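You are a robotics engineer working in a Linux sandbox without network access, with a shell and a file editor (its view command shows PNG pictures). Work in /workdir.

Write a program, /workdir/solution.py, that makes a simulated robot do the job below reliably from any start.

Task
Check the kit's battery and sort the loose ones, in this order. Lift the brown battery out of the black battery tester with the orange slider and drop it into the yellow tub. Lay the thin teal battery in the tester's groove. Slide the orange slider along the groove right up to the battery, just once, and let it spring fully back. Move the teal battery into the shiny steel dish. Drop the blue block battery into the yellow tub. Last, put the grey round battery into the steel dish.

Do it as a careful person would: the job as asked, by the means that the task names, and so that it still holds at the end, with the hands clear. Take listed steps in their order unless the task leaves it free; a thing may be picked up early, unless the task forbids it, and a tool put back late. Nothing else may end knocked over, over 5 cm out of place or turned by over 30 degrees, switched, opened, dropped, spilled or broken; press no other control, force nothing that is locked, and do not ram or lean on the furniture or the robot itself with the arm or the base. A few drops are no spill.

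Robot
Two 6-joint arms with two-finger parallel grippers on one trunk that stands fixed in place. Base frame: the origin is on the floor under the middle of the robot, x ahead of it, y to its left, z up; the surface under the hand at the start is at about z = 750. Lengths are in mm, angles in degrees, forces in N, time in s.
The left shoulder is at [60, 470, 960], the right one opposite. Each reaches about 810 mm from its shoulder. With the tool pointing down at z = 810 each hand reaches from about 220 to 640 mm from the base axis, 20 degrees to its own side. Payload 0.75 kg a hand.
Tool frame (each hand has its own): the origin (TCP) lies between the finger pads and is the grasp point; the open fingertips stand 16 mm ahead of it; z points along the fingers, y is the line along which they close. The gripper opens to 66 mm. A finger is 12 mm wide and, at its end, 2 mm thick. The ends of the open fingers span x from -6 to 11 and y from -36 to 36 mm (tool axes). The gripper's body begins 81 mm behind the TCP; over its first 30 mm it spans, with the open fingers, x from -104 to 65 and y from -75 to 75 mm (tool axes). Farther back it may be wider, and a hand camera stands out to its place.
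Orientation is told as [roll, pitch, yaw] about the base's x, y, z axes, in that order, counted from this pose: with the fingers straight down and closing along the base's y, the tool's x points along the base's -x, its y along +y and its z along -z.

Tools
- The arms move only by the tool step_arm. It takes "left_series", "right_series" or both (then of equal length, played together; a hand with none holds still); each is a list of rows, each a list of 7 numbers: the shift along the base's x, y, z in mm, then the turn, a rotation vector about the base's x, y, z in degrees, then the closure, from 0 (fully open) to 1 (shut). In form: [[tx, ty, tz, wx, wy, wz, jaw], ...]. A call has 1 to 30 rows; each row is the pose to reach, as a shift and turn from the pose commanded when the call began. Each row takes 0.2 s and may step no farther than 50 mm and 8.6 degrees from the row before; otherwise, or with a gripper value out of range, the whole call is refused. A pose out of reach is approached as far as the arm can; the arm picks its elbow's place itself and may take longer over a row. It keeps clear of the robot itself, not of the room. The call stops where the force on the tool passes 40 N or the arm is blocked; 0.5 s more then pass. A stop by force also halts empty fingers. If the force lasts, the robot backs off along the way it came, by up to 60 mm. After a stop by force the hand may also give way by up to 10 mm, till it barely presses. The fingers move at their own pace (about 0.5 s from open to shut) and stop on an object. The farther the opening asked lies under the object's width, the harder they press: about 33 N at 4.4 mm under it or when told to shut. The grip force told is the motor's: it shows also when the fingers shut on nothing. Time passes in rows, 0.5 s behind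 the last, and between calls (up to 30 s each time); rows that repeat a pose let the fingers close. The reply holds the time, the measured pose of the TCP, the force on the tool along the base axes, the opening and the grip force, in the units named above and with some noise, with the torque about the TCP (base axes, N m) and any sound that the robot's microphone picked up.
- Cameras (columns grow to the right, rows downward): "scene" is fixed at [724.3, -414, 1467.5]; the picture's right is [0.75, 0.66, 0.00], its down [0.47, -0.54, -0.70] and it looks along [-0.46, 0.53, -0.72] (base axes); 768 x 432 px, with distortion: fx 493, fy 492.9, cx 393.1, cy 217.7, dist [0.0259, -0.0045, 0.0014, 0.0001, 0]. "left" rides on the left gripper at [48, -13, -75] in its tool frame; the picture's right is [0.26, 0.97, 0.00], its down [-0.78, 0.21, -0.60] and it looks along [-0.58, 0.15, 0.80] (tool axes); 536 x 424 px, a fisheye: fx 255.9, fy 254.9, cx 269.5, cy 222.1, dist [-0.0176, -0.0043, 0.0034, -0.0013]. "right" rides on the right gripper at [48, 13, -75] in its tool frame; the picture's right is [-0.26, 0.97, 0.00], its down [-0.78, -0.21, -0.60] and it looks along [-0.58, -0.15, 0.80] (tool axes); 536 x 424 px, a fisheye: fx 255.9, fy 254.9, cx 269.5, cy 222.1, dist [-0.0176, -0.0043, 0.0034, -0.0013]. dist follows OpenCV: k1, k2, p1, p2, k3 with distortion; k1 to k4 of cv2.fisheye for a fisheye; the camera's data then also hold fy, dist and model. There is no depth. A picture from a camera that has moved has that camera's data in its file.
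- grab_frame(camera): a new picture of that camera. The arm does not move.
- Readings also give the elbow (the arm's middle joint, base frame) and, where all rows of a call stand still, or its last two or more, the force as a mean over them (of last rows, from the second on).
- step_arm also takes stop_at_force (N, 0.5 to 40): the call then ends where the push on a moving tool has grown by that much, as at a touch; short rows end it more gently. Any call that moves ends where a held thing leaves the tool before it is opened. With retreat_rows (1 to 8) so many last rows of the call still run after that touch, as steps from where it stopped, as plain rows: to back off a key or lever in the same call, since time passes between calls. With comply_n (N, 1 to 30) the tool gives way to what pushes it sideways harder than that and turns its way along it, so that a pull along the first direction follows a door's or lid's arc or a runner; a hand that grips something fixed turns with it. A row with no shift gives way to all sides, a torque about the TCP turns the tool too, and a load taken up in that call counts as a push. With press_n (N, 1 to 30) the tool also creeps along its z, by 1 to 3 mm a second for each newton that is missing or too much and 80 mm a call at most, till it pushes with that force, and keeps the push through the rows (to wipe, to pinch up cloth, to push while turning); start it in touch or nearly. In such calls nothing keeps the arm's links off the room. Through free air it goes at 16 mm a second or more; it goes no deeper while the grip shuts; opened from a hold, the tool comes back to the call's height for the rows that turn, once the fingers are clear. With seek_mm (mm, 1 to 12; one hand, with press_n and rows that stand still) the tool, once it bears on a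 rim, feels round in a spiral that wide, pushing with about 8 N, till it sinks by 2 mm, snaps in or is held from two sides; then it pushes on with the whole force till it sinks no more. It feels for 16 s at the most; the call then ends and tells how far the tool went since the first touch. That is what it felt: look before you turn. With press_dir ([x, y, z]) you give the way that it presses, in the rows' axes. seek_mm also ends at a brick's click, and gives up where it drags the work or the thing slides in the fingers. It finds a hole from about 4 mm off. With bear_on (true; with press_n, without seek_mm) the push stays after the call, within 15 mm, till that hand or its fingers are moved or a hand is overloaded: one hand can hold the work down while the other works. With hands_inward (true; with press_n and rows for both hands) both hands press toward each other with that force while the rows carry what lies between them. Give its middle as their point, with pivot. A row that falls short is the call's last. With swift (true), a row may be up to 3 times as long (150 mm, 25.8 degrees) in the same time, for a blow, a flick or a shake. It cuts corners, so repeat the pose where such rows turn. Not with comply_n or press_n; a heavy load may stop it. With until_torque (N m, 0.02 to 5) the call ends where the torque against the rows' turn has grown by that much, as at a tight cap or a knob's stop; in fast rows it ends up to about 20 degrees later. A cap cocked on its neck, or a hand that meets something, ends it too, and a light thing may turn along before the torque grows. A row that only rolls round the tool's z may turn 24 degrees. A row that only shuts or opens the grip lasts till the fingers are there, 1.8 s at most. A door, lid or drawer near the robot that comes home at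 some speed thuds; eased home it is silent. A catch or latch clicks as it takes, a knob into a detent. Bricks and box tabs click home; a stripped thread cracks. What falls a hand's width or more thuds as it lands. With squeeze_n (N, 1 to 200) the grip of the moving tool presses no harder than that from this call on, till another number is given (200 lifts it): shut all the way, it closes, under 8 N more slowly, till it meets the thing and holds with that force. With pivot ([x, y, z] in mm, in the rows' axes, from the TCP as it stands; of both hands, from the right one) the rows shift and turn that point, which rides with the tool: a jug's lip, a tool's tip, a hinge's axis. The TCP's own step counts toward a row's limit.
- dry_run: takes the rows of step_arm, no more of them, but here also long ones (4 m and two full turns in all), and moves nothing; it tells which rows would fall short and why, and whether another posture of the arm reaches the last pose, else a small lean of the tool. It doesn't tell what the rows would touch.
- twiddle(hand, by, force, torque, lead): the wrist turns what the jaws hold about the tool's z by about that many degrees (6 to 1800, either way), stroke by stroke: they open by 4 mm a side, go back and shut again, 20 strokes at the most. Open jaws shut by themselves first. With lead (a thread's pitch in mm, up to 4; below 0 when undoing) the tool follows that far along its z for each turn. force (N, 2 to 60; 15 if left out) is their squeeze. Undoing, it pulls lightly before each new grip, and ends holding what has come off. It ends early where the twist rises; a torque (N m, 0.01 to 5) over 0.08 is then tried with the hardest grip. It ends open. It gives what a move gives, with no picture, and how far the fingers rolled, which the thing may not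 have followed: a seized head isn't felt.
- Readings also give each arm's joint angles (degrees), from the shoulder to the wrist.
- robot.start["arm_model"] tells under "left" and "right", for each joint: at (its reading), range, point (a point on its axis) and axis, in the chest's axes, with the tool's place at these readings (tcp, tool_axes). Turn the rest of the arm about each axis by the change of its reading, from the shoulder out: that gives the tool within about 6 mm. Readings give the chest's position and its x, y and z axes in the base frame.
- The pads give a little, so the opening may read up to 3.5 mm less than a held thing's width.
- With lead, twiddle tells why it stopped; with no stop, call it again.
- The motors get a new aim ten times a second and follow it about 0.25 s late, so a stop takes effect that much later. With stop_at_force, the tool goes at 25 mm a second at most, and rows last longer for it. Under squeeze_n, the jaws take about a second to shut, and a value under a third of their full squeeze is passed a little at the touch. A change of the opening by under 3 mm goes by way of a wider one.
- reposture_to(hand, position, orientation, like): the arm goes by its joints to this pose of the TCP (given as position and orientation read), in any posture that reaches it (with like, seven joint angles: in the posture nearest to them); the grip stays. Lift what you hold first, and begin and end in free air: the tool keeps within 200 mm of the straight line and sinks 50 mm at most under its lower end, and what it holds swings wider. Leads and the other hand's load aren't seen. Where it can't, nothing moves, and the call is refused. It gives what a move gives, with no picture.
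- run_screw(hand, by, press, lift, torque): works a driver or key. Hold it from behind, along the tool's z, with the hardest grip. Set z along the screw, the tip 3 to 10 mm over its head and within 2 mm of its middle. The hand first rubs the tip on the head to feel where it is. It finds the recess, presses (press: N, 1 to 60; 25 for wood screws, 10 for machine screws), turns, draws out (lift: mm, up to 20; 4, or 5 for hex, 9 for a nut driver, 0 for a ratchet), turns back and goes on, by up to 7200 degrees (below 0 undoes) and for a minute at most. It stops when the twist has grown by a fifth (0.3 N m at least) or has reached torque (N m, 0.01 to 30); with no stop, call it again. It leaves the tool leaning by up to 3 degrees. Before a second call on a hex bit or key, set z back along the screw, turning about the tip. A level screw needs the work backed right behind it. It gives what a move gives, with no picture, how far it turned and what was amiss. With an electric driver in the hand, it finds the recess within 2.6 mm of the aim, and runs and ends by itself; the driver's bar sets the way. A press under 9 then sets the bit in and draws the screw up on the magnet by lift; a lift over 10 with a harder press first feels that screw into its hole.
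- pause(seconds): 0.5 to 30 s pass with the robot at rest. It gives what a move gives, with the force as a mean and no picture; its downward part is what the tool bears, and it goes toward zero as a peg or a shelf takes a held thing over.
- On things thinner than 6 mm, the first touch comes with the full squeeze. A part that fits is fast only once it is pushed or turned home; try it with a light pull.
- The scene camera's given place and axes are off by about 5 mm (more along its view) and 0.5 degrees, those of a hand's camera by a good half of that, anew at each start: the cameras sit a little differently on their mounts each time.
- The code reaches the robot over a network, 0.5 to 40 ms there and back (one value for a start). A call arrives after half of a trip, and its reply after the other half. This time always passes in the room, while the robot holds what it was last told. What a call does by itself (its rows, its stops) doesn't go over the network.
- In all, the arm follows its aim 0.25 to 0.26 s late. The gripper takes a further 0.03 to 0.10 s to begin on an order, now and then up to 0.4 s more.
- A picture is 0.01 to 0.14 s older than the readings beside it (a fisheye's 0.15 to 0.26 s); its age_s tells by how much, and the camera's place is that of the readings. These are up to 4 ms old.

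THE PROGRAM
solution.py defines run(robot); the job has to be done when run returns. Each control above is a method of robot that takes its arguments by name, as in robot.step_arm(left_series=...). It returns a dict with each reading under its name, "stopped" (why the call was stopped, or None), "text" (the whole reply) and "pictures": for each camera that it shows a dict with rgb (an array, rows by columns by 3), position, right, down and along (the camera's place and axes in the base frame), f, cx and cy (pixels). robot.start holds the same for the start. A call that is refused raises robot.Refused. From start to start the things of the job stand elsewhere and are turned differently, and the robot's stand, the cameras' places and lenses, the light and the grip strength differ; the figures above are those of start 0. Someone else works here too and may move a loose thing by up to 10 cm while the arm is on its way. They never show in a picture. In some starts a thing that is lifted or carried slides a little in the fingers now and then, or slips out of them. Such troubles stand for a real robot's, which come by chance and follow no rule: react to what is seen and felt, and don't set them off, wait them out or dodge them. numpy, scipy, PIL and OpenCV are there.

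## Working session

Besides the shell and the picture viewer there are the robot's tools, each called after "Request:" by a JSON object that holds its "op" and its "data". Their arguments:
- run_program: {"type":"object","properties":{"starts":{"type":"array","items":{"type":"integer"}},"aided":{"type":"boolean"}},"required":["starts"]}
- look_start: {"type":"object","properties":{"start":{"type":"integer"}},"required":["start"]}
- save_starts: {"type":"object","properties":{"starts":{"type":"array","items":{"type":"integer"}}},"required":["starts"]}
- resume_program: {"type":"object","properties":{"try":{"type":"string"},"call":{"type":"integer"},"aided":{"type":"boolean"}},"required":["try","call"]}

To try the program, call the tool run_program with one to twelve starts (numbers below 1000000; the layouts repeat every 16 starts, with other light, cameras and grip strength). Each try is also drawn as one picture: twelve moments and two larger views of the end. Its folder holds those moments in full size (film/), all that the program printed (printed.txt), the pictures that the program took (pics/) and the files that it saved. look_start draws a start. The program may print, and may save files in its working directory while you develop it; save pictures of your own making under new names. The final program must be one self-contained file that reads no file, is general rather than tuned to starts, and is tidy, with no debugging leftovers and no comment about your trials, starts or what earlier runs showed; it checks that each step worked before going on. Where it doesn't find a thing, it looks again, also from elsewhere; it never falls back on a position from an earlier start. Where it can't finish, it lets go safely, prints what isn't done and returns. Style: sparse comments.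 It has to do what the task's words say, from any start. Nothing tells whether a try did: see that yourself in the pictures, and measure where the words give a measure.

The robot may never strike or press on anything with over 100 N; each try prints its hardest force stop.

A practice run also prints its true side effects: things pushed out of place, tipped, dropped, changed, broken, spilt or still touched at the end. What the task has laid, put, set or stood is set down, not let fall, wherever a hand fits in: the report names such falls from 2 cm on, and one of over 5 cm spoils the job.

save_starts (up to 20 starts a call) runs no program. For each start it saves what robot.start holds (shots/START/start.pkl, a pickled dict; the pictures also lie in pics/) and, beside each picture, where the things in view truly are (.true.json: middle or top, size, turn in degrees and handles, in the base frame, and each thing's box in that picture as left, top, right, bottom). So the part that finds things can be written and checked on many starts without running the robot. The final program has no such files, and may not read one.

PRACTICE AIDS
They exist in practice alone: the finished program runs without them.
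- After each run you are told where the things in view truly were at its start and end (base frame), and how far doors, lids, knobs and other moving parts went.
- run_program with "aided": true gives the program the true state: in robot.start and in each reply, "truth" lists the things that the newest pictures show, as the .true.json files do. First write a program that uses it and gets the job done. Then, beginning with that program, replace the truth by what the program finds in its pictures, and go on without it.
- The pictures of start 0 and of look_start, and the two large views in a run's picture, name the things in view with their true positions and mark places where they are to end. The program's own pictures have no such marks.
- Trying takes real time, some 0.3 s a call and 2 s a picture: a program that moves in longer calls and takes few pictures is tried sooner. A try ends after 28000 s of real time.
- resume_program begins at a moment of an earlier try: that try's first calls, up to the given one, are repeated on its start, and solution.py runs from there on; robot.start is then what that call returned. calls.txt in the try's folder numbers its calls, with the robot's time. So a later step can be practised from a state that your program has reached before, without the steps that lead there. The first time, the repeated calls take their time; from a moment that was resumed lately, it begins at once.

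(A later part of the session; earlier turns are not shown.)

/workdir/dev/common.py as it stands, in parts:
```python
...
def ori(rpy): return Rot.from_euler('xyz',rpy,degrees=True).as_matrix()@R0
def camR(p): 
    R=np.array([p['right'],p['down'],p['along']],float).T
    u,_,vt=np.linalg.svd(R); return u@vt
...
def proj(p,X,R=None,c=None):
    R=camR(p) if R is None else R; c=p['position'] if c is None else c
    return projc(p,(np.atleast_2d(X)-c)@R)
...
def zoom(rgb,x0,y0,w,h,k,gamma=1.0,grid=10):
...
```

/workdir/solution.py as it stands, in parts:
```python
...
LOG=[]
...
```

View /tmp/a.png

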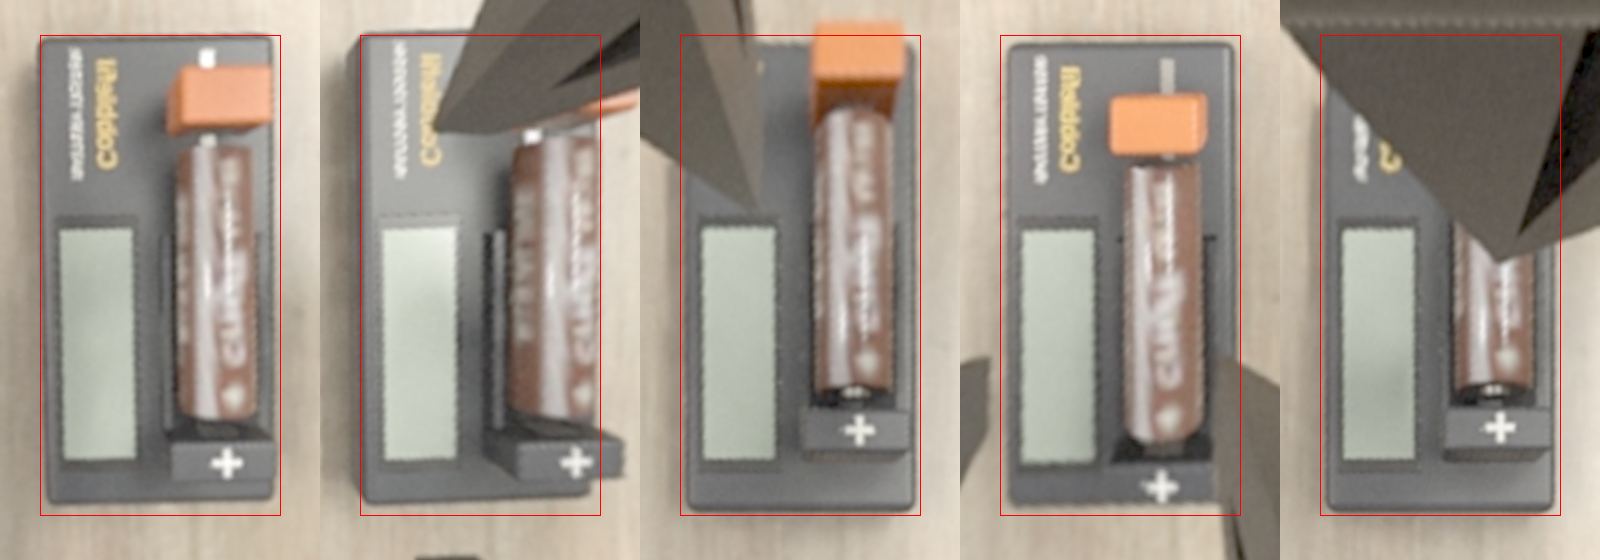

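```bash
cd /workdir; cat >> dev/common.py <<'EOF'
class Kin:
    def __init__(s,st,h):
        m=st['arm_model'][h]; k=[0,1,3,4,5,6]
        C=np.array(st['chest axes']).T; c=np.array(st['chest position'])
        s.at=np.array(m['at'])[k]; s.rng=np.array(m['range'])[k]
        s.pt=np.array(m['point'])[k]@C.T+c; a=np.array(m['axis'])[k]@C.T; s.ax=a/np.linalg.norm(a,axis=1)[:,None]
        s.tcp=C@np.array(m['tcp'])+c; u,_,vt=np.linalg.svd(C@np.array(m['tool_axes']).T); s.R=u@vt
    def fk(s,q,jac=False):
        R=np.eye(3);t=np.zeros(3);A=[];P=[]
        for i in range(6):
            A.append(R@s.ax[i]);P.append(R@s.pt[i]+t)
            Q=cv2.Rodrigues(s.ax[i]*np.radians(q[i]-s.at[i]))[0]
            t=t+R@(s.pt[i]-Q@s.pt[i]);R=R@Q
        p=R@s.tcp+t
        if not jac: return p,R@s.R
        A=np.array(A);P=np.array(P)
        return p,R@s.R,np.vstack([np.cross(A,p-P).T*np.pi/180,A.T])
    def ik(s,p,R,q):
        q=np.array(q,float)
        for _ in range(60):
            a,B,J=s.fk(q,True)
            e=np.r_[p-a,Rot.from_matrix(R@B.T).as_rotvec(degrees=True)]
            if np.abs(e).max()<1e-3: break
            d=np.linalg.solve(J.T@J+1e-3*np.eye(6),J.T@e); q+=d*min(1,15/np.abs(d).max())
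        return q
def jq(r,h): return np.array(r[h+'_joint angles'])[[0,1,3,4,5,6]]
np.set_printoptions(precision=2,suppress=True,linewidth=170)
EOF
cat > /tmp/z.py <<'EOF'
import sys; sys.path.insert(0,'/workdir/dev')
from common import *
L=pickle.load(open('/workdir/runs/002_start0/log.pkl','rb'))
K=Kin(L[0]['r'],'left');qp=jq(L[0]['r'],'left')
for l in L:
    if l['kind']=='move' and l['cmd'][0]=='left':
        r=l['r'];q=jq(r,'left');p,R=K.fk(q)
        qc=K.ik(l['cmd'][1],l['cmd'][2],q)
        qr=K.ik(np.array(r['left_position']),ori(r['left_orientation']),q)
        print(p-r['left_position'],Rot.from_matrix(R@ori(r['left_orientation']).T).as_rotvec(degrees=True),'q-qc',qr-qc,'dq',np.round(q-qp));qp=q
EOF
python3 /tmp/z.py
```

```text
[-0.04  0.21  0.31] [-0.05 -0.01 -0.02] q-qc [-0.42 -0.15  0.33  0.9   0.63 -0.26] dq [ 18.  29. -15.   1. -13. -72.]
[0.13 0.19 0.19] [0.05 0.02 0.02] q-qc [-0.42 -0.16 -0.63  0.94  1.1  -0.4 ] dq [ 0.  3.  5.  0. -9. -0.]
[-0.42 -0.    0.15] [-0.03 -0.01  0.02] q-qc [-0.38 -0.08 -0.76  0.91  1.24 -0.65] dq [ 0.  4.  3.  0. -7. -0.]
[-0.3   0.3   0.38] [-0.02 -0.02  0.05] q-qc [-0.35 -0.31 -0.27  0.93  0.98 -0.66] dq [ 0.  1.  1.  0. -2.  0.]
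[-0.37 -0.16 -0.44] [-0.04 -0.02 -0.01] q-qc [-0.33  1.78  0.06  1.12  0.76 -0.87] dq [-2. -1.  7.  0. -4. -2.]
[-0.12  0.19 -0.17] [ 0.   -0.03 -0.03] q-qc [-0.45  1.91  0.51  0.95  0.46 -0.57] dq [  2.  -5. -16.  -0.  21.   2.]
[0.18 0.09 0.33] [-0.04 -0.05  0.09] q-qc [ 0.27  1.37 -0.51 -1.02  1.63  0.23] dq [  1.  -1.  -1.  -2.   1. 181.]
[-0.03 -0.07  0.12] [-0.06 -0.03 -0.03] q-qc [ 0.35  0.26 -1.25 -1.04  2.    0.55] dq [ 0.  2.  6.  0. -9.  0.]
[0.16 0.45 0.08] [ 0.01 -0.    0.05] q-qc [ 0.49 -0.06 -0.82 -1.02  1.8   0.8 ] dq [ 0.  4.  4.  0. -7.  0.]
[ 0.04  0.4  -0.  ] [ 0.    0.01 -0.08] q-qc [ 0.48 -0.04 -0.99 -1.04  1.96  0.83] dq [ 0.  1.  0.  0. -2. -0.]
[0.11 0.03 0.19] [-0.06  0.06  0.02] q-qc [ 0.85  1.95 -0.22 -1.13  1.32  1.35] dq [-1. -2.  7.  0. -4. -1.]
[-0.18 -0.07 -0.04] [ 0.01 -0.02 -0.07] q-qc [ 0.22  2.13  0.29 -1.11  1.01  0.14] dq [  1.  -5. -16.  -0.  21.   1.]
[-0.28  0.44 -0.49] [ 0.08  0.01 -0.01] q-qc [ 0.26  1.43  0.8  -0.4  -0.53  0.62] dq [  0.  -1.   1.   1.  -2. -90.]
[0.23 0.28 0.39] [-0.02 -0.07  0.09] q-qc [ 0.13 -0.97  0.91 -0.39 -0.61  0.48] dq [ -2.   7.   5.   0. -14.  -2.]
[-0.29 -0.31  0.35] [-0.04 -0.04  0.02] q-qc [-0.1   1.22  0.94 -0.33 -0.53  0.15] dq [ 3. -2.  9.  0. -4.  3.]
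[-0.26  0.08  0.09] [ 0.03 -0.06  0.05] q-qc [ 0.13  1.19  1.63 -0.37 -0.84  0.42] dq [-2. -3. -8. -0. 12. -2.]
[-0.22  0.1  -0.09] [-0.06 -0.02  0.05] q-qc [-0.25 -0.18  0.44  0.82  0.98 -0.49] dq [ -22.   15.  -26.   14.    3. -115.]
[-0.46 -0.03  0.21] [-0.05  0.01  0.01] q-qc [-0.27 -0.27  0.31  0.86  0.9  -0.69] dq [ 0.  4.  5.  1. -9. -3.]
[-0.08 -0.12  0.3 ] [-0.02 -0.05 -0.01] q-qc [-0.27  2.26  1.16  1.07  0.34 -0.68] dq [ 0. -2. -5. -1.  9.  2.]
[-0.18 -0.04  0.07] [0.02 0.03 0.04] q-qc [ 0.24  1.18 -0.15 -1.21  0.87  0.69] dq [  0.  -1.  -1.  -2.   0. 181.]
[-0.04  0.12  0.45] [-0.08 -0.03  0.02] q-qc [ 0.28 -0.41  0.24 -1.54  0.5   1.18] dq [  0.   2.   6.   0. -10.  -2.]
```

```bash
cd /workdir; (sed -e '/^np.set_print/d' dev/common.py; cat <<'EOF'
def run(robot):
    st=robot.start; LOG=[dict(kind='start',r=st)]
    K={h:Kin(st,h) for h in('left','right')}
    qc={h:jq(st,h) for h in K}; cmd={h:K[h].fk(qc[h]) for h in K}; jw={h:0. for h in K}
    def move(h,p,R,jaw=None,v=40,w=7,hold=1,tag=''):
        p0,Ra=cmd[h]
        if jaw is not None: jw[h]=jaw
        d=np.array(p,float)-p0; rv=Rot.from_matrix(R@Ra.T).as_rotvec(degrees=True)
        n=max(1,int(np.ceil(max(np.linalg.norm(d)/v,np.linalg.norm(rv)/w))))
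        rows=[[*(d*k/n),*(rv*k/n),jw[h]] for k in list(range(1,n+1))+[n]*hold]
        r=robot.step_arm(**{h+'_series':[[float(x) for x in row] for row in rows]})
        cmd[h]=(np.array(p,float),R); qc[h]=K[h].ik(p,R,jq(r,h))
        LOG.append(dict(kind='move',r=r,h=h,qc=qc[h].copy(),tag=tag)); return r
    def grab(c,tag=''):
        r=robot.grab_frame(camera=c); LOG.append(dict(kind='grab',r=r,cam=c,tag=tag))
    T=np.array([t for t in st['truth'] if t['name']=='tester groove'][0]['top'])
    move('right',[300,-330,1000],ori([0,0,0]))
    h='left'
    move(h,T+[0,0,170],ori([0,0,-90]))
    move(h,T+[0,-15,95],ori([0,0,-90]),0.3); grab(h,'id')
    q0=qc[h].copy()
    seq=np.r_[np.arange(0,2.1,.25),np.arange(2,-2.1,-.25),np.arange(-2,.1,.25)]
    for i,a in enumerate(seq):
        move(h,*K[h].fk(q0+a*np.array([.6,1,-1.2,1.2,1.2,1])),tag='ramp')
        if i%3==2: grab(h,'ramp')
    rng=np.random.default_rng(1)
    for i in range(14):
        move(h,*K[h].fk(q0+rng.uniform(-2.2,2.2,6)),tag='rand'); grab(h,'rand')
    for yaw,tx,ty in[(-90,-25,0),(-90,20,0),(-90,0,-20),(-90,0,20),(-45,0,0),(0,0,0),(0,0,-25),(45,0,0),(90,0,0),(90,-20,0),(90,15,10)]:
        R=Rot.from_euler('xy',[tx,ty],degrees=True).as_matrix()@ori([0,0,yaw])
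        move(h,T-R[:,2]*130-R[:,0]*20,R); grab(h,'far'); move(h,T-R[:,2]*100-R[:,0]*20+[0,0,5],R); grab(h,'pose')
    move(h,T+[0,0,170],ori([0,0,-90]))
    for j in (0,.2,.4,.5,.6,.7,.8,.9,1):
        move(h,T+[60,150,120],ori([0,0,-90]),j,hold=3); grab(h,'jaw')
    pickle.dump(LOG,open('log.pkl','wb'))
EOF
) > solution.py
```

```text
(no output)
```

Request:
{"op": "run_program", "data": {"starts": [0,2,5], "aided": true}}

```text
start 0: the program ran to its end; ended at 102 s after 141 calls; force stops 0; side effects: none; picture: runs/003_start0/film.png
truly, at the start (base frame, mm): double-a battery middle [370.0, 61.0, 771.0], turned -90.0 degrees; spent battery tub middle [345.0, -130.0, 785.0], turned -90.0 degrees; triple-a battery middle [549.0, 124.0, 755.0], turned -90.0 degrees; tester groove top [370.0, 61.0, 764.0], turned -90.0 degrees; tester slider middle [370.0, 28.0, 773.0], slid to -0.0 (shut 0.0, open 14.0); steel parts dish middle [473.0, -78.0, 758.0], turned -20.0 degrees; block battery middle [304.0, 170.0, 774.0], turned -7.0 degrees; rechargeable battery middle [374.0, 313.0, 757.0], turned -90.0 degrees; triple-a battery middle [368.0, -124.0, 758.0], turned -86.0 degrees; double-a battery middle [325.0, -130.0, 760.0], turned -82.0 degrees; triple-a battery middle [348.0, -133.0, 758.0], turned -99.0 degrees; battery tester middle [360.0, 60.0, 764.0], turned -90.0 degrees; drilled plywood offcut middle [465.0, -212.0, 754.0], turned -8.0 degrees; red holder lead middle [476.0, 186.0, 751.0]; test jig middle [595.0, -145.0, 764.0], turned -94.0 degrees; black motor lead middle [501.0, 285.0, 751.0]
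truly, at the end (base frame, mm): double-a battery middle [370.0, 61.0, 771.0], turned -90.0 degrees; spent battery tub middle [345.0, -130.0, 785.0], turned -90.0 degrees; triple-a battery middle [549.0, 124.0, 755.0], turned -90.0 degrees; tester groove top [370.0, 61.0, 764.0], turned -90.0 degrees; tester slider middle [370.0, 28.0, 773.0], slid to -0.0 (shut 0.0, open 14.0); steel parts dish middle [473.0, -78.0, 758.0], turned -20.0 degrees; block battery middle [304.0, 170.0, 774.0], turned -7.0 degrees; rechargeable battery middle [374.0, 313.0, 757.0], turned -90.0 degrees; red holder lead middle [476.0, 186.0, 751.0]; large pulley middle [515.0, 256.0, 751.0], turned -103.0 degrees; black motor lead middle [501.0, 285.0, 751.0]; red motor lead middle [501.0, 291.0, 751.0]; drive belt middle [520.0, 256.0, 751.0]; black holder lead middle [505.0, 164.0, 751.0]; small pulley middle [531.0, 251.0, 752.0], turned -103.0 degrees; round motor shaft middle [546.0, 284.0, 767.0], turned to -0.0 degrees (shut 0.0, open 360.0)
truly, parts that move: tester slider slides from 0 (shut) to 14 (open) mm: -0 at the start, -0 to -0 on the way, -0 at the end; connector lever seven turns from 0 (shut) to 16 (open) degrees: -0 at the start, -0 to -0 on the way, -0 at the end; connector lever five turns from 0 (shut) to 16 (open) degrees: -0 at the start, -0 to -0 on the way, -0 at the end; connector lever eight turns from 0 (shut) to 16 (open) degrees: -0 at the start, -0 to -0 on the way, -0 at the end; holder second spring slides from 0 (shut) to 9 (open) mm: -0 at the start, -0 to -0 on the way, -0 at the end; connector lever six turns from 0 (shut) to 16 (open) degrees: -0 at the start, -0 to -0 on the way, -0 at the end; round motor shaft turns from 0 (shut) to 360 (open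) degrees: -0 at the start, -0 to -0 on the way, -0 at the end

start 2: the program ran to its end; ended at 107 s after 141 calls; force stops 0; side effects: none; picture: runs/003_start2/film.png
truly, at the start (base frame, mm): double-a battery middle [370.0, 111.0, 771.0], turned -90.0 degrees; spent battery tub middle [345.0, -80.0, 785.0], turned -90.0 degrees; triple-a battery middle [549.0, 174.0, 755.0], turned -90.0 degrees; tester groove top [370.0, 111.0, 764.0], turned -90.0 degrees; tester slider middle [370.0, 78.0, 773.0], slid to -0.0 (shut 0.0, open 14.0); steel parts dish middle [478.0, 45.0, 758.0], turned 119.0 degrees; block battery middle [295.0, 188.0, 774.0], turned 122.0 degrees; rechargeable battery middle [345.0, 354.0, 757.0], turned -53.0 degrees; triple-a battery middle [368.0, -74.0, 758.0], turned -86.0 degrees; double-a battery middle [325.0, -80.0, 760.0], turned -82.0 degrees; triple-a battery middle [348.0, -83.0, 758.0], turned -99.0 degrees; battery tester middle [360.0, 110.0, 764.0], turned -90.0 degrees; drilled plywood offcut middle [465.0, -162.0, 754.0], turned -8.0 degrees; test jig middle [595.0, -95.0, 764.0], turned -94.0 degrees; sprung jaw middle [601.0, -124.0, 767.0], slid to -0.0 (shut 0.0, open 3.0); red motor lead middle [502.0, 341.0, 751.0]
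truly, at the end (base frame, mm): double-a battery middle [370.0, 111.0, 771.0], turned -90.0 degrees; spent battery tub middle [345.0, -80.0, 785.0], turned -90.0 degrees; triple-a battery middle [549.0, 174.0, 755.0], turned -90.0 degrees; tester groove top [370.0, 111.0, 764.0], turned -90.0 degrees; tester slider middle [370.0, 78.0, 773.0], slid to -0.0 (shut 0.0, open 14.0); steel parts dish middle [478.0, 45.0, 758.0], turned 119.0 degrees; block battery middle [295.0, 188.0, 774.0], turned 122.0 degrees; rechargeable battery middle [345.0, 354.0, 757.0], turned -53.0 degrees; red holder lead middle [476.0, 236.0, 751.0]; black holder lead middle [505.0, 214.0, 751.0]; large pulley middle [515.0, 306.0, 751.0], turned -103.0 degrees; drive belt middle [520.0, 306.0, 751.0]; black motor lead middle [501.0, 335.0, 751.0]; holder second spring middle [538.0, 240.0, 758.0], slid to -0.0 (shut 0.0, open 9.0); red motor lead middle [502.0, 341.0, 751.0]; small pulley middle [531.0, 301.0, 752.0], turned -103.0 degrees
truly, parts that move: tester slider slides from 0 (shut) to 14 (open) mm: -0 at the start, -0 to -0 on the way, -0 at the end; sprung jaw slides from 0 (shut) to 3 (open) mm: -0 at the start, -0 to -0 on the way, -0 at the end; connector lever seven turns from 0 (shut) to 16 (open) degrees: -0 at the start, -0 to -0 on the way, -0 at the end; connector lever five turns from 0 (shut) to 16 (open) degrees: -0 at the start, -0 to -0 on the way, -0 at the end; holder second spring slides from 0 (shut) to 9 (open) mm: -0 at the start, -0 to -0 on the way, -0 at the end; connector lever eight turns from 0 (shut) to 16 (open) degrees: -0 at the start, -0 to -0 on the way, -0 at the end

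start 5: the program ran to its end; ended at 106 s after 141 calls; force stops 0; side effects: none; picture: runs/003_start5/film.png
truly, at the start (base frame, mm): double-a battery middle [370.0, 61.0, 771.0], turned -90.0 degrees; spent battery tub middle [345.0, -130.0, 785.0], turned -90.0 degrees; triple-a battery middle [549.0, 124.0, 755.0], turned -90.0 degrees; tester groove top [370.0, 61.0, 764.0], turned -90.0 degrees; tester slider middle [370.0, 28.0, 773.0], slid to -0.0 (shut 0.0, open 14.0); steel parts dish middle [475.0, -81.0, 758.0], turned 24.0 degrees; block battery middle [307.0, 145.0, 774.0], turned -27.0 degrees; rechargeable battery middle [357.0, 194.0, 757.0], turned 170.0 degrees; double-a battery middle [325.0, -130.0, 760.0], turned -82.0 degrees; triple-a battery middle [368.0, -124.0, 758.0], turned -86.0 degrees; triple-a battery middle [348.0, -133.0, 758.0], turned -99.0 degrees; battery tester middle [360.0, 60.0, 764.0], turned -90.0 degrees; drilled plywood offcut middle [465.0, -212.0, 754.0], turned -8.0 degrees; red holder lead middle [476.0, 186.0, 751.0]; black holder lead middle [505.0, 164.0, 751.0]; test jig middle [595.0, -145.0, 764.0], turned -94.0 degrees
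truly, at the end (base frame, mm): double-a battery middle [370.0, 61.0, 771.0], turned -90.0 degrees; spent battery tub middle [345.0, -130.0, 785.0], turned -90.0 degrees; triple-a battery middle [549.0, 124.0, 755.0], turned -90.0 degrees; tester groove top [370.0, 61.0, 764.0], turned -90.0 degrees; tester slider middle [370.0, 28.0, 773.0], slid to -0.0 (shut 0.0, open 14.0); steel parts dish middle [475.0, -81.0, 758.0], turned 24.0 degrees; block battery middle [307.0, 145.0, 774.0], turned -27.0 degrees; rechargeable battery middle [357.0, 194.0, 757.0], turned 170.0 degrees; red holder lead middle [476.0, 186.0, 751.0]; large pulley middle [515.0, 256.0, 751.0], turned -103.0 degrees; black motor lead middle [501.0, 285.0, 751.0]; black holder lead middle [505.0, 164.0, 751.0]; drive belt middle [520.0, 256.0, 751.0]; red motor lead middle [501.0, 291.0, 751.0]; small pulley middle [531.0, 251.0, 752.0], turned -103.0 degrees; round motor shaft middle [546.0, 283.0, 767.0], turned to -0.0 degrees (shut 0.0, open 360.0)
truly, parts that move: tester slider slides from 0 (shut) to 14 (open) mm: -0 at the start, -0 to -0 on the way, -0 at the end; holder second spring slides from 0 (shut) to 9 (open) mm: -0 at the start, -0 to -0 on the way, -0 at the end; connector lever seven turns from 0 (shut) to 16 (open) degrees: -0 at the start, -0 to -0 on the way, -0 at the end; connector lever five turns from 0 (shut) to 16 (open) degrees: -0 at the start, -0 to -0 on the way, -0 at the end; connector lever eight turns from 0 (shut) to 16 (open) degrees: -0 at the start, -0 to -0 on the way, -0 at the end; round motor shaft turns from 0 (shut) to 360 (open) degrees: -0 at the start, -0 to -0 on the way, -0 at the end
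```

```bash
cd /workdir; cat >> dev/common.py <<'EOF'
def plot(series,w=260,h=230,title='',lim=None):
    im=np.full((h,w,3),255,np.uint8)
    allp=np.vstack([np.c_[x,y] for x,y in series]); lo,hi=allp.min(0),allp.max(0)
    if lim: lo,hi=np.array(lim[0],float),np.array(lim[1],float)
    f=lambda x,y:(int(10+(x-lo[0])/(hi[0]-lo[0]+1e-9)*(w-20)),int(h-15-(y-lo[1])/(hi[1]-lo[1]+1e-9)*(h-35)))
    cv2.line(im,f(lo[0],0),f(hi[0],0),(200,200,200));cv2.line(im,f(0,lo[1]),f(0,hi[1]),(200,200,200))
    for (x,y),c in zip(series,[(255,0,0),(0,0,255),(0,150,0),(0,0,0),(200,0,200),(0,160,200)]*5):
        pts=[f(a,b) for a,b in zip(x,y)]
        for a,b in zip(pts,pts[1:]): cv2.line(im,a,b,c,1,cv2.LINE_AA)
        for a in pts: cv2.circle(im,a,2,c,-1)
    cv2.putText(im,f'{title} x[{lo[0]:.1f},{hi[0]:.1f}] y[{lo[1]:.1f},{hi[1]:.1f}]',(3,12),0,.36,(0,0,0),1)
    return im
EOF
cat > /tmp/z.py <<'EOF'
import sys; sys.path.insert(0,'/workdir/dev')
from common import *
rows=[]
for s in (0,2,5):
    L=pickle.load(open(f'/workdir/runs/003_start{s}/log.pkl','rb'))
    M=[l for l in L if l['kind']=='move' and l['tag']=='ramp']
    qc=np.array([l['qc'] for l in M]);q=np.array([jq(l['r'],'left') for l in M])
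    q0=qc[0]
    rows.append(np.hstack([plot([(qc[:,i]-q0[i],q[:,i]-q0[i])],title=f'J{i+1}',lim=([-2.5,-3],[2.5,3])) for i in range(6)]))
    M=[l for l in L if l['kind']=='move' and l['tag'] in('ramp','rand')][-15:]
    qc=np.array([l['qc'] for l in M]);q=np.array([jq(l['r'],'left') for l in M])
    if s==0:
        for k in range(1,15): print('dq',q[k]-q[k-1],'q-qc',q[k]-qc[k],M[k]['r']['left_ft_force'],M[k]['r']['time_s'])
cv2.imwrite('/tmp/a.png',np.vstack(rows))
EOF
python3 /tmp/z.py
```

```text
dq [ 0.1  1.7 -2.1  1.8  0.1  0.1] q-qc [-0.48 -0.28  0.76  0.75  0.78 -0.55] [-12.2, 17.6, 0.8] 39.3
dq [ 1.4 -0.2  1.1 -3.7  1.2  0.3] q-qc [-0.47  1.9   0.08  1.1   0.04 -0.76] [13.5, -19.2, -5.3] 40.2
dq [-1.8  0.  -0.1  1.6 -2.3 -0.2] q-qc [-0.08  0.23  1.06  0.83  0.47 -0.36] [-8.1, 10.3, -1.0] 41.1
dq [-0.6 -0.6  1.  -0.6  1.2  2.1] q-qc [-0.13  1.95  0.1   0.99  0.12 -0.8 ] [13.0, -18.5, -5.0] 42.0
dq [ 2.9  0.   0.   0.1 -1.8  0.1] q-qc [-0.56 -0.09  1.02  1.11 -0.25 -0.66] [7.0, -9.0, 2.6] 43.0
dq [-1.7 -0.6  0.1  1.9  2.4 -0.3] q-qc [-0.3   1.99  0.75  0.81  0.16 -0.73] [3.5, -6.5, -6.5] 43.9
dq [-2.2 -0.1 -0.4 -2.7  0.  -0.2] q-qc [-0.41  0.08  1.08  1.25  0.03 -0.64] [-10.4, 12.1, -2.8] 44.8
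dq [ 2.4  0.   0.6  1.3 -0.1 -0.3] q-qc [-0.44  1.26  0.    0.58  0.51 -0.5 ] [10.3, -13.6, 0.2] 45.7
dq [-1.7  0.6  0.   1.4 -1.5  0.1] q-qc [-0.18 -0.6   0.69  0.76  0.41 -0.62] [-3.1, 3.4, 3.4] 46.6
dq [ 0.1 -0.5  0.1  0.3  2.7 -1.2] q-qc [-0.27  2.15  0.03  0.74  0.1  -0.37] [11.3, -14.5, -4.1] 47.5
dq [ 0.2 -0.5 -0.1 -0.2  0.  -0.8] q-qc [-0.44  1.97  0.86  1.16  0.28 -0.33] [-0.3, 0.7, -8.0] 48.5
dq [ 0.1  0.3  0.   0.7 -2.7  0.3] q-qc [-0.08 -0.51  0.16  0.79  0.59 -0.91] [0.0, -0.1, 5.0] 49.4
dq [ 2.5  0.1 -0.2 -3.7  1.8  1.9] q-qc [-0.57  0.54  0.9   1.22  0.09 -0.93] [-6.8, 10.7, -4.2] 50.3
dq [-0.1  0.9  0.   0.7  0.3 -2.9] q-qc [-0.37 -0.59  0.59  0.95 -0.03 -0.72] [-4.1, 6.3, 2.1] 51.2
```

View /tmp/a.png

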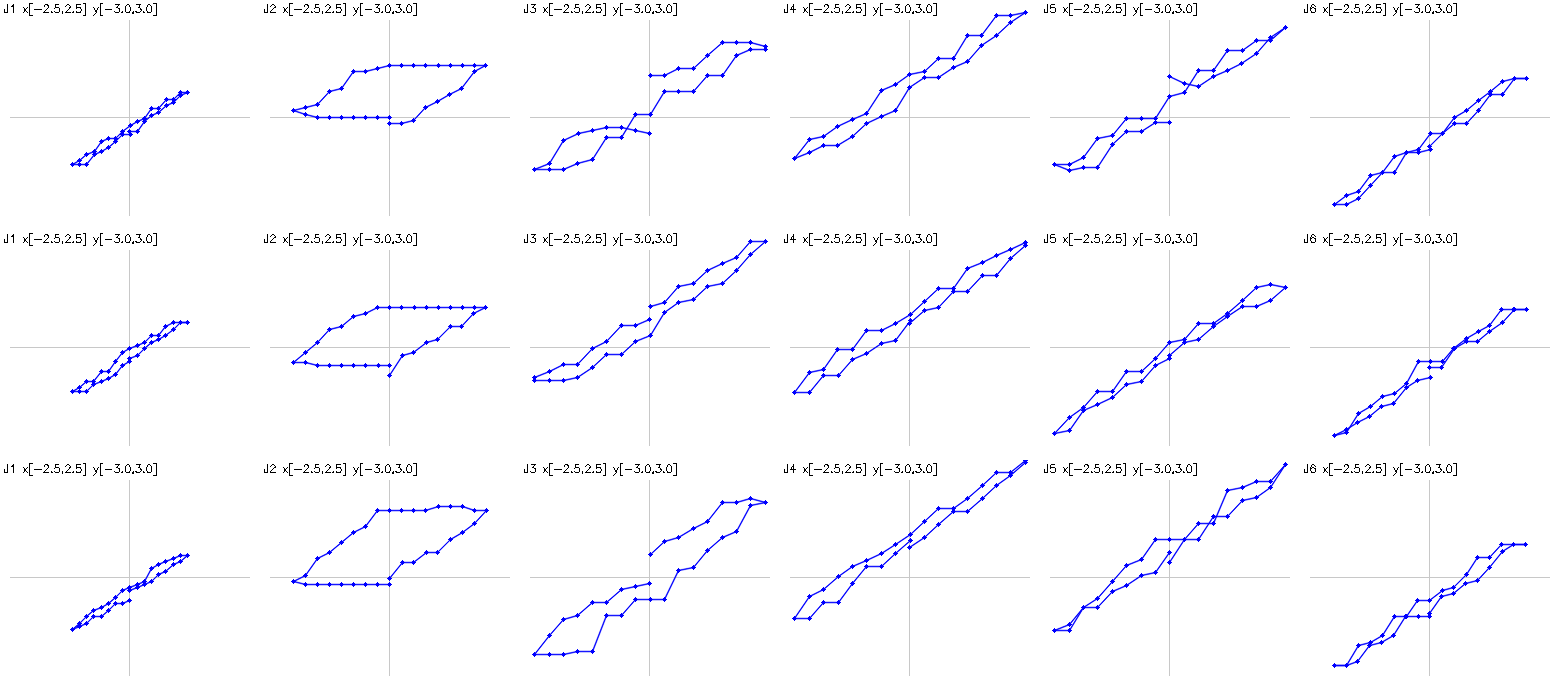

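```bash
cd /workdir; cat > /tmp/z.py <<'EOF'
import sys; sys.path.insert(0,'/workdir/dev')
from common import *
L=pickle.load(open(f'/workdir/runs/003_start2/log.pkl','rb'))
J=[l['r']['pictures']['left'] for l in L if l['kind']=='grab' and l['tag']=='jaw']
W=[l['r']['left_gripper_width'] for l in L if l['kind']=='move'][-9:];print(W)
r=[l['r'] for l in L if l['kind']=='move'][-1]
Rt=ori(r['left_orientation']);pt=np.array(r['left_position']);p=J[-1]
print((p['position']-pt)@Rt,'\n',Rt.T@camR(p))
a=zoom(J[0]['rgb'],130,140,280,110,5,.5);b=zoom(J[5]['rgb'],130,140,280,110,5,.5)
cv2.imwrite('/tmp/a.png',np.vstack([a,b]))
for y in(-33,33): print(proj(p,np.array([[x,y,16] for x in(-6,0,6)])@Rt.T+pt))
EOF
python3 /tmp/z.py
```

```text
[66.0, 52.9, 40.0, 33.0, 25.9, 19.9, 13.0, 6.0, 0.0]
[ 48.62 -12.61 -75.17] 
 [[ 0.26 -0.78 -0.58]
 [ 0.97  0.21  0.15]
 [ 0.   -0.6   0.8 ]]
[[188.41 183.16]
 [189.81 170.5 ]
 [191.44 157.18]]
[[336.89 216.19]
 [342.19 205.39]
 [347.64 194.06]]
```

View /tmp/a.png

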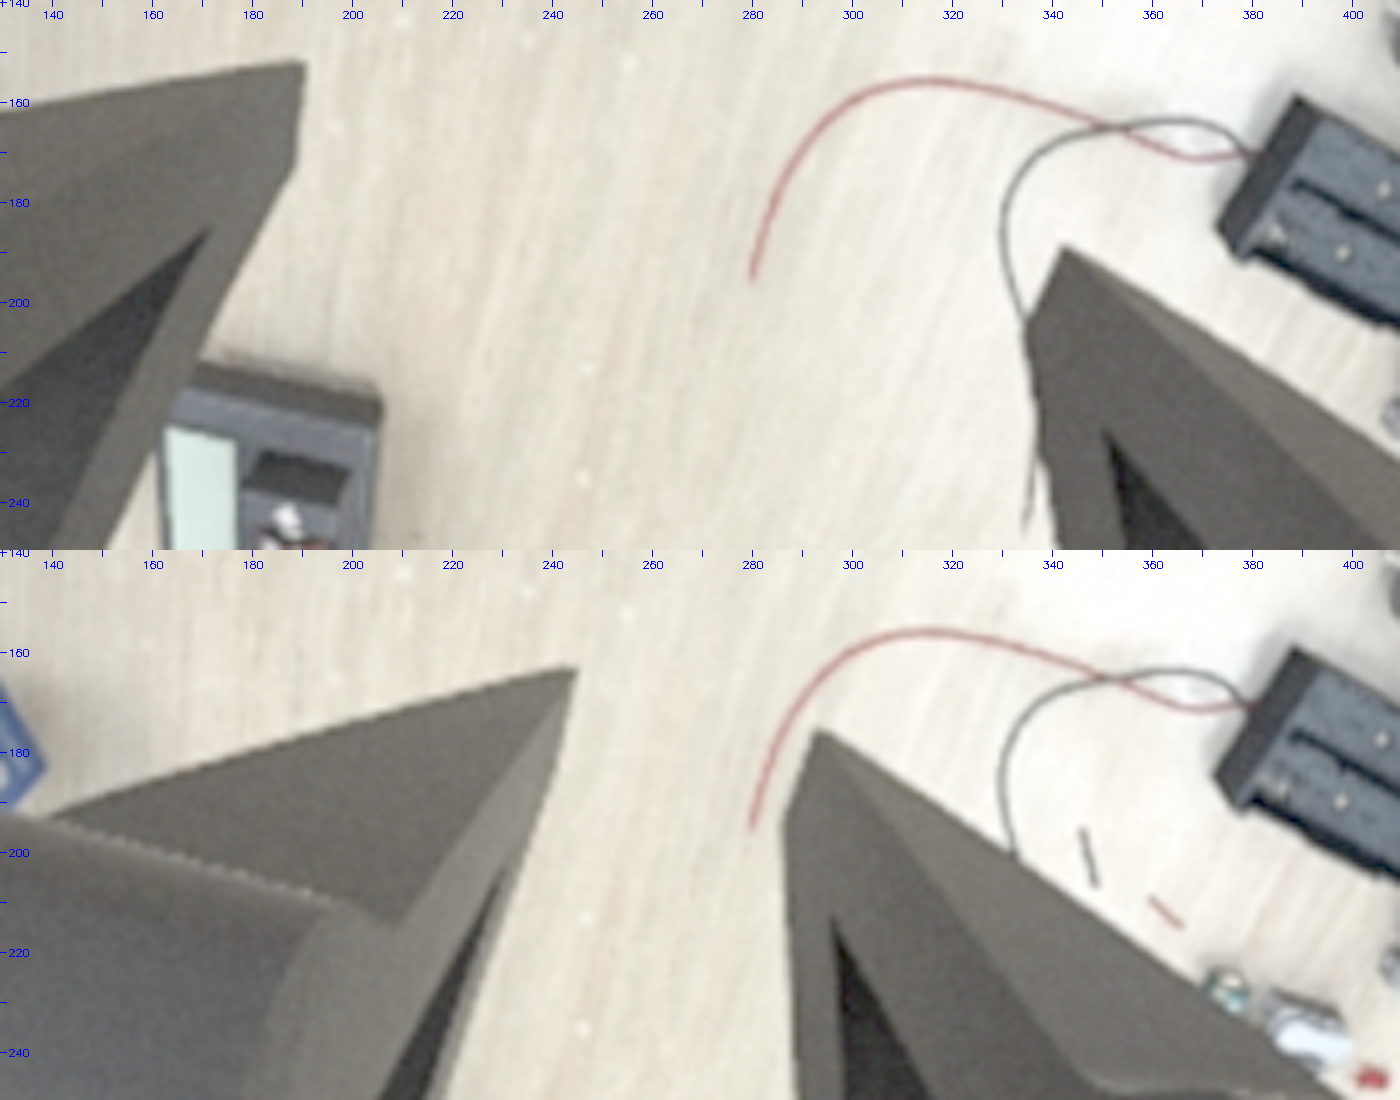

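```bash
cd /workdir; cat > /tmp/z.py <<'EOF'
import sys; sys.path.insert(0,'/workdir/dev')
from common import *
L=pickle.load(open(f'/workdir/runs/003_start2/log.pkl','rb'))
J=[l['r']['pictures']['left'] for l in L if l['kind']=='grab' and l['tag']=='jaw']
ims=[zoom(J[i]['rgb'],0,124,536,300,1.5,.45,20) for i in(0,3,5,8)]
cv2.imwrite('/tmp/a.png',np.vstack([np.hstack(ims[:2]),np.hstack(ims[2:])]))
EOF
python3 /tmp/z.py
```

```text
(no output)
```

View /tmp/a.png

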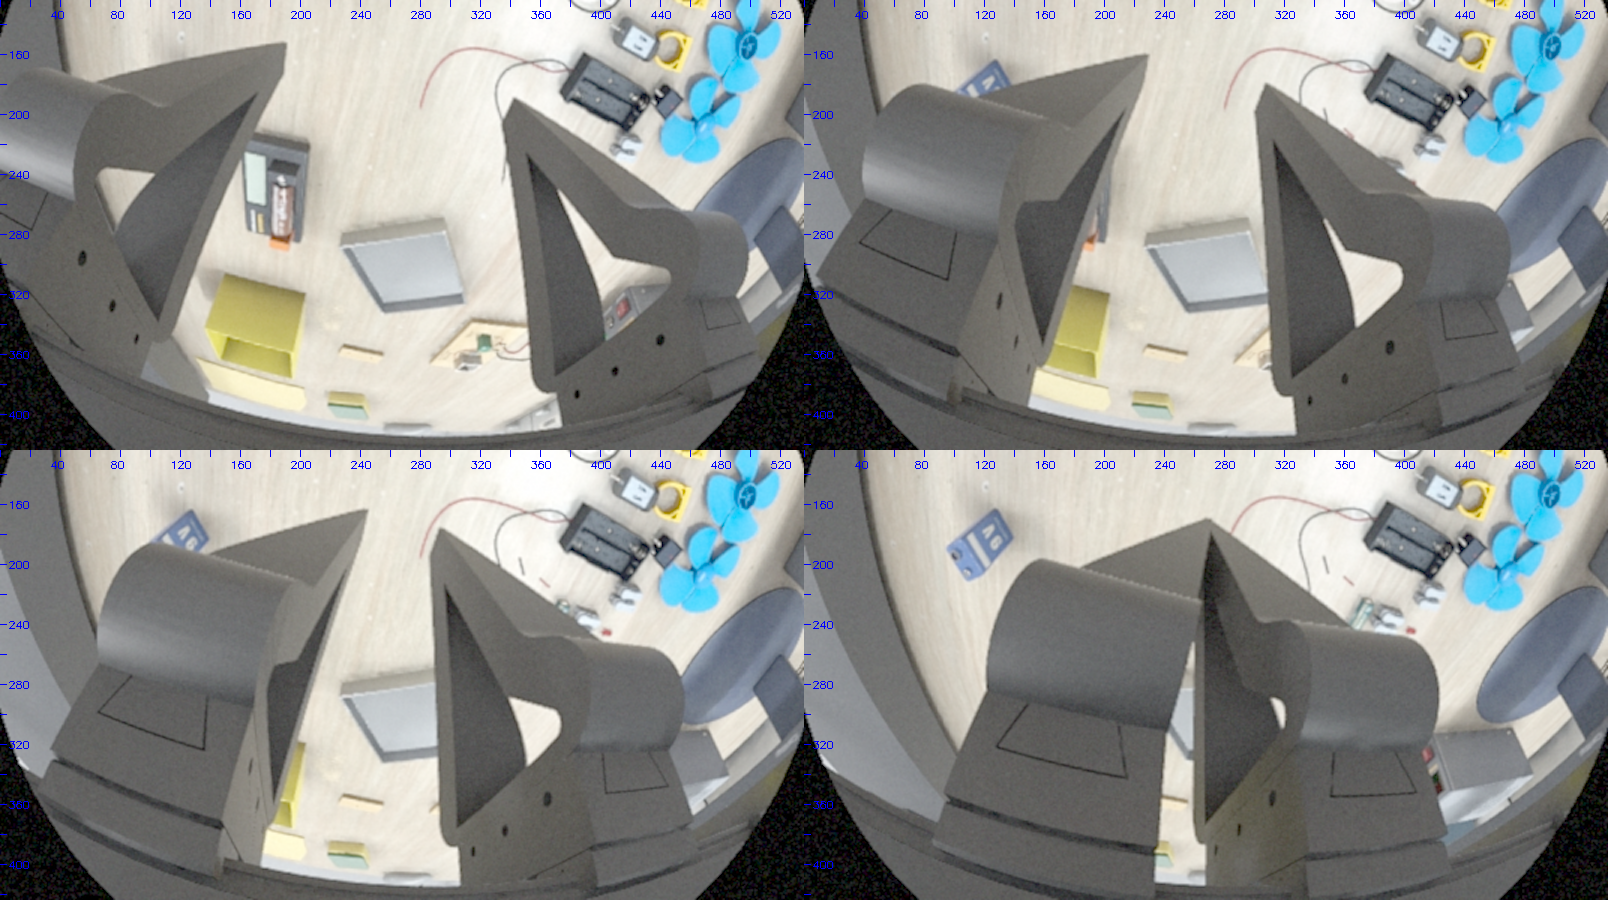

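```bash
cd /workdir; cat > dev/fing.py <<'EOF'
import sys; sys.path.insert(0,'/workdir/dev')
from common import *
from scipy.optimize import least_squares
# pictures: (pic, hand, width, R_cam_in_tool, c_in_tool, mount id)
D=[]
def add(p,r,h,w,mid):
    Rt=ori(r[h+'_orientation']);pt=np.array(r[h+'_position'])
    D.append(dict(p=p,h=h,w=w,R=Rt.T@camR(p),c=(p['position']-pt)@Rt,m=mid))
for s in range(16):
    st=pickle.load(open(f'/workdir/shots/{s}/start.pkl','rb'))
    for k,h in enumerate(('left','right')): add(st['pictures'][h],st,h,66.,2*s+k)
for s in(0,2,5):
    L=pickle.load(open(f'/workdir/runs/003_start{s}/log.pkl','rb'))
    for i,l in enumerate(L):
        if l['kind']=='grab' and l['tag']=='jaw':
            r=L[i-1]['r']; w=r['left_gripper_width']
            if w>10: add(l['r']['pictures']['left'],r,'left',66*(1-[j for j in(0,.2,.4,.5,.6,.7,.8) if abs(66*(1-j)-w)<1.5][0]),2*s)
print(np.array([d['c']*[1,1 if d['h']=='left' else -1,1] for d in D]).mean(0),np.array([d['c'] for d in D if d['h']=='left']).std(0))
print(np.mean([d['R'] for d in D if d['h']=='left'],0).round(4))
def edges(g,w):
    xa,xb,ya,ox,oy,ix=g
    A=np.array([xa,w/2+ya,16]);B=np.array([xb,w/2,16]);A0=np.array([xa,w/2,16])
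    out=[]
    for s in(-1,1):
        S=np.array([1,s,1])
        t=np.linspace(2,24,14)[:,None]
        out.append(((A+t*[ox,oy,-1])*S,np.tile(np.array([ox,oy,-1])*S,(14,1)),-s))
        t=np.linspace(.2,.8,6)[:,None]
        out.append(((A0+t*(B-A0))*S,np.tile((B-A0)*S,(6,1)),s))
        t=np.linspace(2,30,14)[:,None]
        out.append(((B+t*[ix,0,-1])*S,np.tile(np.array([ix,0,-1])*S,(14,1)),s))
    X=np.vstack([o[0] for o in out]);T=np.vstack([o[1] for o in out]);sg=np.concatenate([np.full(len(o[0]),o[2]) for o in out])
    return X,T/np.linalg.norm(T,axis=1)[:,None],sg
def search(ch,uv,n,reach):
    t=np.arange(-reach-1,reach+1.01,.5)
    P=(uv[:,None]+t[None,:,None]*n[:,None]).astype(np.float32)
    pr=cv2.remap(ch,P[...,0],P[...,1],cv2.INTER_LINEAR)
    g=pr[:,:-2]-pr[:,2:]
    k=g[:,1:-1].argmax(1)+1;i=np.arange(len(k))
    a,b,c=g[i,k-1],g[i,k],g[i,k+1]
    return t[k+1]+.5*np.clip(.5*(a-c)/np.minimum(a-2*b+c,-1e-6),-1,1),b
g=np.array([6,-4,.5,.3,.4,-.1]);M=np.zeros((32,3))
for it,reach in enumerate((14,10,6,3,2,2)):
    obs=[]
    for d in D:
        X,T,sg=edges(g,d['w']);c=d['c']+M[d['m']]
        uv=proj(d['p'],X,d['R'],c);tt=proj(d['p'],X+T*.1,d['R'],c)-uv;tt/=np.linalg.norm(tt,axis=1)[:,None]
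        n=np.c_[-tt[:,1],tt[:,0]]*sg[:,None]
        ch=-cv2.GaussianBlur(d['p']['rgb'].astype(np.float32).mean(2),(0,0),.6)
        o,s=search(ch,uv,n,reach);obs.append((uv+o[:,None]*n,n,s>12))
    def res(v):
        M=v[6:].reshape(-1,3);out=[M.ravel()/30]
        for d,(q,n,ok) in zip(D,obs):
            X,_,_=edges(v[:6],d['w']);out.append((((proj(d['p'],X,d['R'],d['c']+M[d['m']])-q)*n).sum(1))[ok])
        return np.concatenate(out)
    s=least_squares(res,np.r_[g,M.ravel()],loss='cauchy',f_scale=max(.3,reach/5),max_nfev=8);g=s.x[:6];M=s.x[6:].reshape(-1,3)
    print(g,np.median(np.abs(s.fun[96:])),len(s.fun))
print(M.mean(0),M.std(0),np.abs(M).max(0));print(M[:12].T)
ims=[]
for d in(D[0],D[1],D[5],D[9],D[-1],D[-4]):
    im=zoom(d['p']['rgb'],110,130,320,130,2.5,.6,0);X,_,_=edges(g,d['w'])
    for u,v in proj(d['p'],X,d['R'],d['c']+M[d['m']]): cv2.circle(im,(int((u-109.5)*2.5),int((v-129.5)*2.5)),1,(0,0,255),-1)
    ims.append(im)
cv2.imwrite('/tmp/a.png',np.vstack([np.hstack(ims[i:i+2]) for i in(0,2,4)]))
EOF
time python3 dev/fing.py
```

```text
[ 48.33 -12.69 -75.14] [0.49 0.39 0.32]
[[ 0.26 -0.78 -0.58]
 [ 0.97  0.21  0.15]
 [-0.   -0.6   0.8 ]]
[ 8.02 -2.26  1.26  0.24  0.25 -0.17] 1.0224208598793199 3672
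[ 8.02 -2.24  1.29  0.21  0.4  -0.17] 0.7250661064433603 3671
[ 7.73 -2.07  1.76  0.18  0.51 -0.17] 0.5008920951606409 3648
[ 7.55 -1.9   2.49  0.21  0.41 -0.19] 0.3472600896417587 3577
[ 7.6  -1.87  2.44  0.2   0.43 -0.2 ] 0.30512809635746896 3544
[ 7.73 -1.78  2.42  0.2   0.43 -0.2 ] 0.2910672627470096 3542
[ 0.02  0.18 -0.12] [2.4  1.85 3.09] [5.69 3.83 6.85]
[[ 0.11  0.57 -0.12 -2.17  1.91 -3.25  0.06  2.66  1.14 -0.92 -3.68 -2.19]
 [-2.34 -0.81 -0.9   1.34  1.42 -0.41  1.8   0.69 -1.14  0.24  2.22  1.19]
 [ 2.64  0.35  0.08 -3.37 -4.23  4.43  2.31 -1.73 -5.42 -5.98  1.05 -2.83]]
real	0m50.016s
user	0m53.598s
sys	0m0.426s
```

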